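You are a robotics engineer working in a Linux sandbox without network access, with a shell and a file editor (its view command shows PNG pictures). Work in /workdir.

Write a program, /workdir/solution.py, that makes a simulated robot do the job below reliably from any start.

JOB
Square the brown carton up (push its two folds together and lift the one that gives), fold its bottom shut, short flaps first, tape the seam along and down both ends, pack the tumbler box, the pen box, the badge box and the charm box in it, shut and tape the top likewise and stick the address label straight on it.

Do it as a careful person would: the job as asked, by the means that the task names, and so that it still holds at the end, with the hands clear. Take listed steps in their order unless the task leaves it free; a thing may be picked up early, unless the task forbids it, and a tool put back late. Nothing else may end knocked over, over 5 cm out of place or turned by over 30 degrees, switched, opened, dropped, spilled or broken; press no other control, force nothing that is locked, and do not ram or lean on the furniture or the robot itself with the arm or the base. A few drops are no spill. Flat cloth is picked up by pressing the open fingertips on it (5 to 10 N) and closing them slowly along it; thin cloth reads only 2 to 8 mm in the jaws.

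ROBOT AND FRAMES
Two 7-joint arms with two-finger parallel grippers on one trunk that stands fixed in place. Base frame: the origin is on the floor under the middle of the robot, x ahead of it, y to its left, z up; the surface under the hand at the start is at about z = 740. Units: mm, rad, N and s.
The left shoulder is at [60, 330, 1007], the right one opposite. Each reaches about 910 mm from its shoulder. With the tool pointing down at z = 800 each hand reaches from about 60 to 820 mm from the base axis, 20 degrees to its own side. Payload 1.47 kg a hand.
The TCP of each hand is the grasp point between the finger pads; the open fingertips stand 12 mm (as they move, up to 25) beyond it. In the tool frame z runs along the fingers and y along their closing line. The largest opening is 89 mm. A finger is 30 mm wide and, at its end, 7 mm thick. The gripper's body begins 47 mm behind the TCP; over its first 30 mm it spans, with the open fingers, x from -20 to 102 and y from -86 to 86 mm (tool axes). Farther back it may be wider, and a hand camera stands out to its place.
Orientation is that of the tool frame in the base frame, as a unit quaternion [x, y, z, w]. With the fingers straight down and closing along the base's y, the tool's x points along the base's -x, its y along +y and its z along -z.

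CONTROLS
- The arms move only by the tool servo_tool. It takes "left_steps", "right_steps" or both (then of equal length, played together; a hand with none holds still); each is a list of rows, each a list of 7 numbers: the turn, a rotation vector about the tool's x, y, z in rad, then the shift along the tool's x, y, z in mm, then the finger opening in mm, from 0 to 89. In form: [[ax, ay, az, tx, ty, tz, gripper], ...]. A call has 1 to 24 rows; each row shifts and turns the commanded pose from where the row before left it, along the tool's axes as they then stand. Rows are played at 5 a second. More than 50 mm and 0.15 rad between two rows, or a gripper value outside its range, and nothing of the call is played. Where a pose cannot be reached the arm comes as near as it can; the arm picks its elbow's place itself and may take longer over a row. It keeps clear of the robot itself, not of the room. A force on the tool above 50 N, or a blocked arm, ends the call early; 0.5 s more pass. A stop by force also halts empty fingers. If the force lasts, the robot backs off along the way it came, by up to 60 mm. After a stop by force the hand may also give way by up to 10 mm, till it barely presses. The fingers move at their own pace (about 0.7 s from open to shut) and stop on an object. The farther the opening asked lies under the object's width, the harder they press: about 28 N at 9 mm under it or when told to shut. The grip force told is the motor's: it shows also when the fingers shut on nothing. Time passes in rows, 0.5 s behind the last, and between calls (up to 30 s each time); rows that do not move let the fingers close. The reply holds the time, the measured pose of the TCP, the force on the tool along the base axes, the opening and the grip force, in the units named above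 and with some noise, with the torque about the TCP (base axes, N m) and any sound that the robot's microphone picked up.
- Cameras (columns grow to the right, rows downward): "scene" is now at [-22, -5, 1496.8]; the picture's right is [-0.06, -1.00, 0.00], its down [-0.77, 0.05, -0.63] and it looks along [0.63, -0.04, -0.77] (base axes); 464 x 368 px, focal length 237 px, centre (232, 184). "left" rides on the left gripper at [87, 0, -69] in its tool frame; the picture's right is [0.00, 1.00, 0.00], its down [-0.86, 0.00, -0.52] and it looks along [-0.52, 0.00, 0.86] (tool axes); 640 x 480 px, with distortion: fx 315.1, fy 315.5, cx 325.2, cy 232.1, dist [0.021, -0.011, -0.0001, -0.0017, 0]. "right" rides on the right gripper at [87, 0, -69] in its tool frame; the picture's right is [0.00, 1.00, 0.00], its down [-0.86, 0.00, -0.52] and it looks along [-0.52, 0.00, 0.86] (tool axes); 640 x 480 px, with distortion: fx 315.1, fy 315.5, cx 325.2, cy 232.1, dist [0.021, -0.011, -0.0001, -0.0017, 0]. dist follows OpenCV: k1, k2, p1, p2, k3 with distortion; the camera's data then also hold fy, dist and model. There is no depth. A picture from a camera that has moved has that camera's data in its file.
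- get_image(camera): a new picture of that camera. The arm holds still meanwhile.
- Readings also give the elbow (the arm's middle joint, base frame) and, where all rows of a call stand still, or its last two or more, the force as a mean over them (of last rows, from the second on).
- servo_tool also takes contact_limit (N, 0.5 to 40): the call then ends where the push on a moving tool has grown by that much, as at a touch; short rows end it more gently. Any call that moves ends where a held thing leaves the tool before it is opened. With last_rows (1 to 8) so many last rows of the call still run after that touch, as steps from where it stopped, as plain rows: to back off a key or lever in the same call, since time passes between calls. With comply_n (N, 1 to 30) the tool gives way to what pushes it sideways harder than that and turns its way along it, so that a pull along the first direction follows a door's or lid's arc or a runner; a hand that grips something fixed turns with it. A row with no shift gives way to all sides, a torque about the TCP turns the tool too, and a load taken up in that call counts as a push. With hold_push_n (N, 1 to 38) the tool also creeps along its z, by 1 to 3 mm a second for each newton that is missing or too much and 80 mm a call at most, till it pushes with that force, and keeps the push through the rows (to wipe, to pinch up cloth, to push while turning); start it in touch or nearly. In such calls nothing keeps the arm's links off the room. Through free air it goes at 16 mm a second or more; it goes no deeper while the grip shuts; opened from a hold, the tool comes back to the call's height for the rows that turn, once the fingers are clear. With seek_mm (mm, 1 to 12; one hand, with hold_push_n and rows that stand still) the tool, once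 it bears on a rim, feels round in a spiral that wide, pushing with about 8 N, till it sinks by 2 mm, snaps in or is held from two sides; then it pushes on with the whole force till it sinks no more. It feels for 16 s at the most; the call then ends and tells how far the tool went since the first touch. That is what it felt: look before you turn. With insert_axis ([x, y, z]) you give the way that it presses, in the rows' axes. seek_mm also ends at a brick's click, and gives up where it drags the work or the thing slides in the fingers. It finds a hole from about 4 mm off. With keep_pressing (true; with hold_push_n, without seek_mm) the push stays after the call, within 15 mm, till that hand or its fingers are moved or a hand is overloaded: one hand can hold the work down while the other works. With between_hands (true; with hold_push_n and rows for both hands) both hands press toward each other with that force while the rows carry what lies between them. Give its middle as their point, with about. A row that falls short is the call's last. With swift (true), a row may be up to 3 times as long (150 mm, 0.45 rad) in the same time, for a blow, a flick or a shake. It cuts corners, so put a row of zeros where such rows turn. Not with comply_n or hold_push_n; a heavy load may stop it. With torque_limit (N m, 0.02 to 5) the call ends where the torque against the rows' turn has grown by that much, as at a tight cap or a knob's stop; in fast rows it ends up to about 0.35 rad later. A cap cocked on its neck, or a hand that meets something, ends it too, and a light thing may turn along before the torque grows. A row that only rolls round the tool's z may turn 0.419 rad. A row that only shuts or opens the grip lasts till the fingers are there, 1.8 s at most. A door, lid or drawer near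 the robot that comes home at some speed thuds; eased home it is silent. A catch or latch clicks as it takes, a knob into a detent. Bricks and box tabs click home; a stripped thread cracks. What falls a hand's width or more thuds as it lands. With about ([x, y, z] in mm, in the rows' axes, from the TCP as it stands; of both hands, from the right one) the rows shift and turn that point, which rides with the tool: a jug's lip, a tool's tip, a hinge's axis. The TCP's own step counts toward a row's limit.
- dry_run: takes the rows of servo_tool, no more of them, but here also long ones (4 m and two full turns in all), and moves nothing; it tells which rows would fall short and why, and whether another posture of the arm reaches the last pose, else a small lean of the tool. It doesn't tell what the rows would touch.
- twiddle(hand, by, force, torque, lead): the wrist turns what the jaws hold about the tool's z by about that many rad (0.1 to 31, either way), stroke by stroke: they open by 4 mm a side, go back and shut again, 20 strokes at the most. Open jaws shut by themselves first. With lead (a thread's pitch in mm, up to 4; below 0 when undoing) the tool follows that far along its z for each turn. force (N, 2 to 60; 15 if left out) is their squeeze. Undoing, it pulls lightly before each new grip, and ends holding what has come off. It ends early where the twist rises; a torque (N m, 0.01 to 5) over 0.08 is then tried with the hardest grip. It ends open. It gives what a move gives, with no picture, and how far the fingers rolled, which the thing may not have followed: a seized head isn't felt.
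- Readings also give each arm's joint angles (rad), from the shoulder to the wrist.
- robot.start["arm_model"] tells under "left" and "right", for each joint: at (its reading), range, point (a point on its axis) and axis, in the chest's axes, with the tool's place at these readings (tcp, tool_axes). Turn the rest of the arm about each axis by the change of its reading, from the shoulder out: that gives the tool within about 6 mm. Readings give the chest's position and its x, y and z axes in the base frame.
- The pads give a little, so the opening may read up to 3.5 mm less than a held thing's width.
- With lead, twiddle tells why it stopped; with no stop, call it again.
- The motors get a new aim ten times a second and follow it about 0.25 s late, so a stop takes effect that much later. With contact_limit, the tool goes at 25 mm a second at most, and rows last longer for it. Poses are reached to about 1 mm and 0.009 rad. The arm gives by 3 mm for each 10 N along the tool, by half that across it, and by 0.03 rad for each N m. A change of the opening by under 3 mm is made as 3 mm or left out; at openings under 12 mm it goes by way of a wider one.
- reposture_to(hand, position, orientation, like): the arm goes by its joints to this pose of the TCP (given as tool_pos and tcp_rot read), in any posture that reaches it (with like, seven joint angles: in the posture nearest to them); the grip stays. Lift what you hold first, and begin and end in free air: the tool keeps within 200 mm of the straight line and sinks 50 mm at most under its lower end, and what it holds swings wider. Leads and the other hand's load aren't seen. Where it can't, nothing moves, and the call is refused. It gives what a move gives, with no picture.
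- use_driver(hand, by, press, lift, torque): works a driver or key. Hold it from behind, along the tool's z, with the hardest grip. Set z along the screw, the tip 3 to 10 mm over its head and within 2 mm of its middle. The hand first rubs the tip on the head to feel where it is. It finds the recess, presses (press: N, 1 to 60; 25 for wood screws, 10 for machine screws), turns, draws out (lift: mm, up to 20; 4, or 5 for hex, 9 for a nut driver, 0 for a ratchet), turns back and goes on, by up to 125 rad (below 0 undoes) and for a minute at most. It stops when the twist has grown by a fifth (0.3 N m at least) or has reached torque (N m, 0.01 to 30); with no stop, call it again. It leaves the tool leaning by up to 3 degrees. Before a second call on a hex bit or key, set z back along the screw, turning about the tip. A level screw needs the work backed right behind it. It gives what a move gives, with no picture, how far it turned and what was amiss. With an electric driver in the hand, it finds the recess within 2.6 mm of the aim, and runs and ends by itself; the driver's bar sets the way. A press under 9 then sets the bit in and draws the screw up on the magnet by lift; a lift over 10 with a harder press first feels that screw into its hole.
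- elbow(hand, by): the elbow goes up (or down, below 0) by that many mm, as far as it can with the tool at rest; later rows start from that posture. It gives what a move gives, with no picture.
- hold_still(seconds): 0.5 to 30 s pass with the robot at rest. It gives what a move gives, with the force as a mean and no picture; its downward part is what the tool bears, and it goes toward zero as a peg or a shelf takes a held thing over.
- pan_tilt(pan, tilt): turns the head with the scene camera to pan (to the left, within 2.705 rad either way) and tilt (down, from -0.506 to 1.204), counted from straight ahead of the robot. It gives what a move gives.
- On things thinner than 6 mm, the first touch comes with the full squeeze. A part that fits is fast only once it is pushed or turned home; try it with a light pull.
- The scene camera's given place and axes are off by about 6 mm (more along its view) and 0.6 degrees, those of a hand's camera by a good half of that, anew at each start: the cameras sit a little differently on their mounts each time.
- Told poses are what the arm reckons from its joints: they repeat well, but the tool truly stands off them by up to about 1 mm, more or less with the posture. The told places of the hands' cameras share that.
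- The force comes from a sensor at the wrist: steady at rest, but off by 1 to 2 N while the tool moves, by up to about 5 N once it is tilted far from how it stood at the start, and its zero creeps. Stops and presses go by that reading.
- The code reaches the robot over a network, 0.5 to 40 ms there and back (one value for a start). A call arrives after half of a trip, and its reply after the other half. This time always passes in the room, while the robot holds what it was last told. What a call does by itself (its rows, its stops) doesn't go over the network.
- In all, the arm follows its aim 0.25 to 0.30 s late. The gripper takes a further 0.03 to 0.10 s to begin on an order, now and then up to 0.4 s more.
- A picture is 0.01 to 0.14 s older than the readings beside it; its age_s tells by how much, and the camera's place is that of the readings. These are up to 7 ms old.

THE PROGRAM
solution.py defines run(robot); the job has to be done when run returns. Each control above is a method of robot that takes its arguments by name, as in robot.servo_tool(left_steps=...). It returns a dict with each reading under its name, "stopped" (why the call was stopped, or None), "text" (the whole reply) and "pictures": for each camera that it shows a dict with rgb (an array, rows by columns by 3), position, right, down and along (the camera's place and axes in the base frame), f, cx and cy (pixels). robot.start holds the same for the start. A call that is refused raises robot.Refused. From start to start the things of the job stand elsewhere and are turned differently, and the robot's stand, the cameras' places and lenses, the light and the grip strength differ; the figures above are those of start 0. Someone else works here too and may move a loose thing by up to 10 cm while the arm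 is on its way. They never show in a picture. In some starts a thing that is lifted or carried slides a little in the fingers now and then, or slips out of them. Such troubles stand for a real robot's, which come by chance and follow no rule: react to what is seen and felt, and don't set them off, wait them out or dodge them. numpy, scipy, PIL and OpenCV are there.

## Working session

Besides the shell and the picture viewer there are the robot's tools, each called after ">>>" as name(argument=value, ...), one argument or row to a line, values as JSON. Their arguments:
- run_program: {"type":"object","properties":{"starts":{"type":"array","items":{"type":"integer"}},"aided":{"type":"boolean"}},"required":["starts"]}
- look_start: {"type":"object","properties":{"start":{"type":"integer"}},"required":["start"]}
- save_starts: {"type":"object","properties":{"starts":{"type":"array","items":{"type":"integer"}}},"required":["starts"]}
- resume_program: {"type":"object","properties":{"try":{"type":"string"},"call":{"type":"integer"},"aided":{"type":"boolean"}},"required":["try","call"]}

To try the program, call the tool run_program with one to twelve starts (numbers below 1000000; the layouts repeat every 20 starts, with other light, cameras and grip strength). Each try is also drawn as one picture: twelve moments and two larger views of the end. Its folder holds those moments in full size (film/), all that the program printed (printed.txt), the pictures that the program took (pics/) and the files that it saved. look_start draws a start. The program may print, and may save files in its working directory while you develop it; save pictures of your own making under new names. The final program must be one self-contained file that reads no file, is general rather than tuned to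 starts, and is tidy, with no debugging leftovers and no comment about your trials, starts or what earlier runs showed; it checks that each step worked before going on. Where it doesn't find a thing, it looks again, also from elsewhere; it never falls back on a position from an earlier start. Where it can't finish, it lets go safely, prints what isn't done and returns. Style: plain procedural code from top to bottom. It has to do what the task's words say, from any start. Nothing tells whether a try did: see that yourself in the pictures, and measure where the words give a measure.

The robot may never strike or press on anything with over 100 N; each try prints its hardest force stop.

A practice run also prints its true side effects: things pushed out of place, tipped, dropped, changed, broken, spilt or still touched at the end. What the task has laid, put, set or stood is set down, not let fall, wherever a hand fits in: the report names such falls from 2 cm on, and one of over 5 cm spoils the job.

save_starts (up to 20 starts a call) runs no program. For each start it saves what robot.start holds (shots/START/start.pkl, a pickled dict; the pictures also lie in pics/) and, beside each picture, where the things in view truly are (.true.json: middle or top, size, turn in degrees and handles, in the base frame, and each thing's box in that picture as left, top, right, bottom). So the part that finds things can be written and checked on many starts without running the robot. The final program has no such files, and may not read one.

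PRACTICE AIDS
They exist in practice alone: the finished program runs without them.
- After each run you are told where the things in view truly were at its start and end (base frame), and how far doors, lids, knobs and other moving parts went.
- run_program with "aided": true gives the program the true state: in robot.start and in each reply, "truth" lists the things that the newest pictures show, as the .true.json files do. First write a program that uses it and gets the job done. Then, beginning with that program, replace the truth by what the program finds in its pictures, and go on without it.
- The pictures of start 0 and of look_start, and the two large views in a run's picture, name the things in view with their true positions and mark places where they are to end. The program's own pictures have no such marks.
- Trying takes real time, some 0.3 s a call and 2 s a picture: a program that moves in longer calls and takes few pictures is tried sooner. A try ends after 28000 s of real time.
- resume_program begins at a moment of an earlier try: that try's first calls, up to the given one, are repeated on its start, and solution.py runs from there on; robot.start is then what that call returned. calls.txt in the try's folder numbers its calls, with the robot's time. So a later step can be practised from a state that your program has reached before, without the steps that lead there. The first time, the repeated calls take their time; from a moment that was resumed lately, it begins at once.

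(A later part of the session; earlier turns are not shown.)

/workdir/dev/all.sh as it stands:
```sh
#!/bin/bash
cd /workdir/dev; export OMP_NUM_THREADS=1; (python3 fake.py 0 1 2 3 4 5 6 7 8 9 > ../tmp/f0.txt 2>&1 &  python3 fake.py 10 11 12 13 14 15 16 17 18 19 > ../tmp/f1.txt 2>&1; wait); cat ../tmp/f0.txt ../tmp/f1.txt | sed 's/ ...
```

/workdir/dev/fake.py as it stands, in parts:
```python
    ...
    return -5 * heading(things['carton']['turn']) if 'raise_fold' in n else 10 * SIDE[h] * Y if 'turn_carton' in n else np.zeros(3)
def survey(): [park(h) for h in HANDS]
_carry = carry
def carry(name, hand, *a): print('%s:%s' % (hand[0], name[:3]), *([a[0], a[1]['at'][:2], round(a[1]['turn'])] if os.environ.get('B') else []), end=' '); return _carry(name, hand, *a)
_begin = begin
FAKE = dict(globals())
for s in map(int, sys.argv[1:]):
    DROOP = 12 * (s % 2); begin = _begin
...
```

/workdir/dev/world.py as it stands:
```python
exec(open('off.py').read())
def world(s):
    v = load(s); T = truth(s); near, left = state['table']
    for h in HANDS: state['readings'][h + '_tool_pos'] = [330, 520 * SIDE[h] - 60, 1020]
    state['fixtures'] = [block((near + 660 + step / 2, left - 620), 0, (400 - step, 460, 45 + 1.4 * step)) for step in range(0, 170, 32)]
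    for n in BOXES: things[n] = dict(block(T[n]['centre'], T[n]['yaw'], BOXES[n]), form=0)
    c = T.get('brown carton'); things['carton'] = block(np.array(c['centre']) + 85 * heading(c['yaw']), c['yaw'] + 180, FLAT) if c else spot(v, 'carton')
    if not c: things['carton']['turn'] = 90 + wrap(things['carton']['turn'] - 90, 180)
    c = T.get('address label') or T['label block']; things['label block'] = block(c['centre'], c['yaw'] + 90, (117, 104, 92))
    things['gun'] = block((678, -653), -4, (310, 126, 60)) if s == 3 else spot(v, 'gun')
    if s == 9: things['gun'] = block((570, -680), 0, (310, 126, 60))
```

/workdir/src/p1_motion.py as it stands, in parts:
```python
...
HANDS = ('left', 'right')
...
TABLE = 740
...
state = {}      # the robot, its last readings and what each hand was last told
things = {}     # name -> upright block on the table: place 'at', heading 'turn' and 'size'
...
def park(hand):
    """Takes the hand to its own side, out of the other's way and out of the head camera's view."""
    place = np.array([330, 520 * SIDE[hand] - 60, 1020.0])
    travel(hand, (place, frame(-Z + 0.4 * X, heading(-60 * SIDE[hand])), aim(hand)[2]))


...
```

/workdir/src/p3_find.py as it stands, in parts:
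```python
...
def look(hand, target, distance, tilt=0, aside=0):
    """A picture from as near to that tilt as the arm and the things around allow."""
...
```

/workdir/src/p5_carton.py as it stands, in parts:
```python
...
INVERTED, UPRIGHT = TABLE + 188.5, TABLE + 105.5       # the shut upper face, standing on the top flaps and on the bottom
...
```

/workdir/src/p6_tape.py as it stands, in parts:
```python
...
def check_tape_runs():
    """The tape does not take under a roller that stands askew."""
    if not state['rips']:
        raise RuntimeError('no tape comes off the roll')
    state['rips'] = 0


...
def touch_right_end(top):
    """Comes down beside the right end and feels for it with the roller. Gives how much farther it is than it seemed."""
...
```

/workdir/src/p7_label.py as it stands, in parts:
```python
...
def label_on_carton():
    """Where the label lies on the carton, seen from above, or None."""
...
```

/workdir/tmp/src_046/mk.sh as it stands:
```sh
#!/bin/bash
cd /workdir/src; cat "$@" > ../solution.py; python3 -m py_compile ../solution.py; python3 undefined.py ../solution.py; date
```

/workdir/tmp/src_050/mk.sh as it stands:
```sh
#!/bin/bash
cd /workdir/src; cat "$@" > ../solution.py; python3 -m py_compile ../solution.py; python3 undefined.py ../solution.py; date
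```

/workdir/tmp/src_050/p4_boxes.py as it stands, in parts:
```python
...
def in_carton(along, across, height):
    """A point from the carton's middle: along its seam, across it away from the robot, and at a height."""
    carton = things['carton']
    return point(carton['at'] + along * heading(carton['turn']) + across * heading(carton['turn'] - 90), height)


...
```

```bash
cd /workdir/dev; python3 - <<'E'
s=open('fake.py').read()
s=s.replace("def survey(): [park(h) for h in HANDS]", "def survey():\n    [park(h) for h in HANDS]; state['gun home'] = things['gun']\ndef check_tape_runs(): pass\n_tre = touch_right_end\ndef touch_right_end(top): _tre(top); return 0\ndef label_on_carton(): look('right', in_carton(0, 0, UPRIGHT), 280); return dict(at=in_carton(0, 41, TABLE), turn=things['carton']['turn'])")
open('fake.py','w').write(s)
E
time ./all.sh
```

```text
0: r:bad Pl Pr Pl Pl Pr Pr Pr Pl l:tum r:tum r:pen r:bad r:cha Pr Pl Pr Pr Pr Pl Pl Pl Pl Pl OK
1: Pl drag l:pen Pl Pl Pr Pl Pr Pr Pl Pr Pr Pr Pl l:tum r:tum r:pen r:bad r:cha Pr Pl Pr Pl Pr Pr Pr Pl Pl Pl Pl Pl OK
2: Pl Pr Pl Pl Pr Pl Pl Pr Pr Pr Pl Pl l:tum Pl r:tum Pl l:pen r:pen r:bad r:cha Pr r:cha Pl Pr Pl Pr Pr Pr Pl Pl Pl OK
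3: Pr drag l:pen Pl Pl Pr Pl Pr Pl Pr Pr Pr Pl l:pen l:tum Pl Pl r:tum r:pen r:bad r:cha r:cha Pl Pl Pr Pr Pr Pl Pl Pl Pl Pl OK
4: Pr Pr Pr Pl Pl Pr Pr Pr Pl r:tum l:pen Pl r:pen l:bad Pl Pl r:bad r:cha Pr Pl Pl Pr Pr Pr Pl Pl Pl OK
5: drag Pr Pl Pr Pr Pl Pl Pl Pr Pr Pr Pl l:tum r:tum r:pen r:bad l:cha Pl r:cha Pl Pl Pl Pl Pr Pr Pr Pl Pl OK
6: l:pen Pl Pl Pl Pr [travel<fold_long_flaps<persist: right fell short] Pr Pl Pl Pr Pr Pr Pl Pl l:tum r:tum r:pen r:bad Pr l:cha r:cha Pr Pl Pr Pl Pr Pr Pr [take_posture<take_label<stick_label: left fell short] Pl Pl Pl Pl OK
7: Pr Pl Pl Pr Pr Pr Pl l:tum Pl r:tum r:pen r:bad r:cha Pl Pl Pr Pr Pr Pl Pl Pl Pl OK
8: l:pen Pr Pl Pl Pl Pr Pr Pr Pl Pl l:tum r:tum Pl r:pen r:bad Pr r:cha Pr Pr Pl Pr Pr Pr [take_posture<take_label<stick_label: left fell short] Pl Pl Pl OK
9: Pr Pl Pr Pl Pl Pr Pl Pr Pr Pr Pl r:tum r:pen r:bad l:cha r:cha Pr Pl Pr Pr Pr Pl Pl Pl Pl Pl OK
10: l:pen Pl Pl Pr Pl Pr Pl Pl Pr Pr Pr Pl Pl l:tum Pl r:tum r:pen r:bad r:cha Pr Pl Pl Pr Pr Pr Pl Pl Pl [cp<cp<travel: left fell short] Pl Pl OK
11: Pl Pr Pl Pr Pl Pr Pr Pr Pl Pl l:tum Pl r:tum r:pen l:bad r:bad Pr r:cha Pl Pl Pr Pr Pr Pl Pl Pl OK
12: Pr r:cha Pr Pr Pr Pr Pl Pl Pr Pr Pr Pl l:tum Pl Pl r:tum r:pen r:bad Pr r:cha Pl Pl Pr Pr Pr [take_posture<take_label<stick_label: left fell short] Pl Pl [cp<cp<travel: left fell short] Pl OK
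13: l:tum r:pen Pl Pr Pr Pr Pl Pl Pr Pr Pr Pl r:tum r:pen r:bad r:cha Pl Pr Pr Pr Pl Pl Pl Pl Pl OK
14: Pl drag l:pen Pr Pl Pr [cp<cp<travel: right fell short] Pr Pl Pr Pr Pr Pl Pl l:tum r:tum Pl r:pen r:bad l:cha Pl Pl r:cha Pl Pl Pr Pr Pr Pl Pl Pl Pl Pl OK
15: drag r:pen Pl Pl Pr Pr Pr Pl Pr Pl Pl Pr Pr Pr Pl Pl l:tum Pl r:tum r:pen r:bad r:cha Pr Pl Pl Pr Pr Pr Pl Pl Pl Pl Pl OK
16: l:bad Pl Pr Pr Pl Pl Pr Pr Pr Pl l:tum r:tum r:pen r:bad r:cha Pr r:cha Pl Pr Pr Pr Pl Pl Pl Pl OK
17: [cp<cp<travel: left fell short] Pl Pl Pr Pr Pr Pl Pr Pr Pr Pl r:tum r:pen r:bad l:cha r:cha Pl Pl Pr Pr Pr Pl Pl Pl Pl OK
18: drag l:pen Pr Pl Pr Pl Pl Pr Pr Pl Pl Pr Pr Pr Pl Pl l:tum Pl r:tum l:pen r:pen l:bad r:bad r:cha Pr Pl Pr Pl Pr Pr Pr Pl Pl Pl Pl OK
19: Pl Pr Pr [cp<cp<travel: right fell short] Pr Pl Pr Pr Pr Pl l:tum Pl r:tum l:pen r:pen r:bad l:cha Pl r:cha Pl Pl Pr Pr Pr Pl Pl Pl Pl OK
real	5m12.508s
user	10m10.527s
sys	0m0.285s
```

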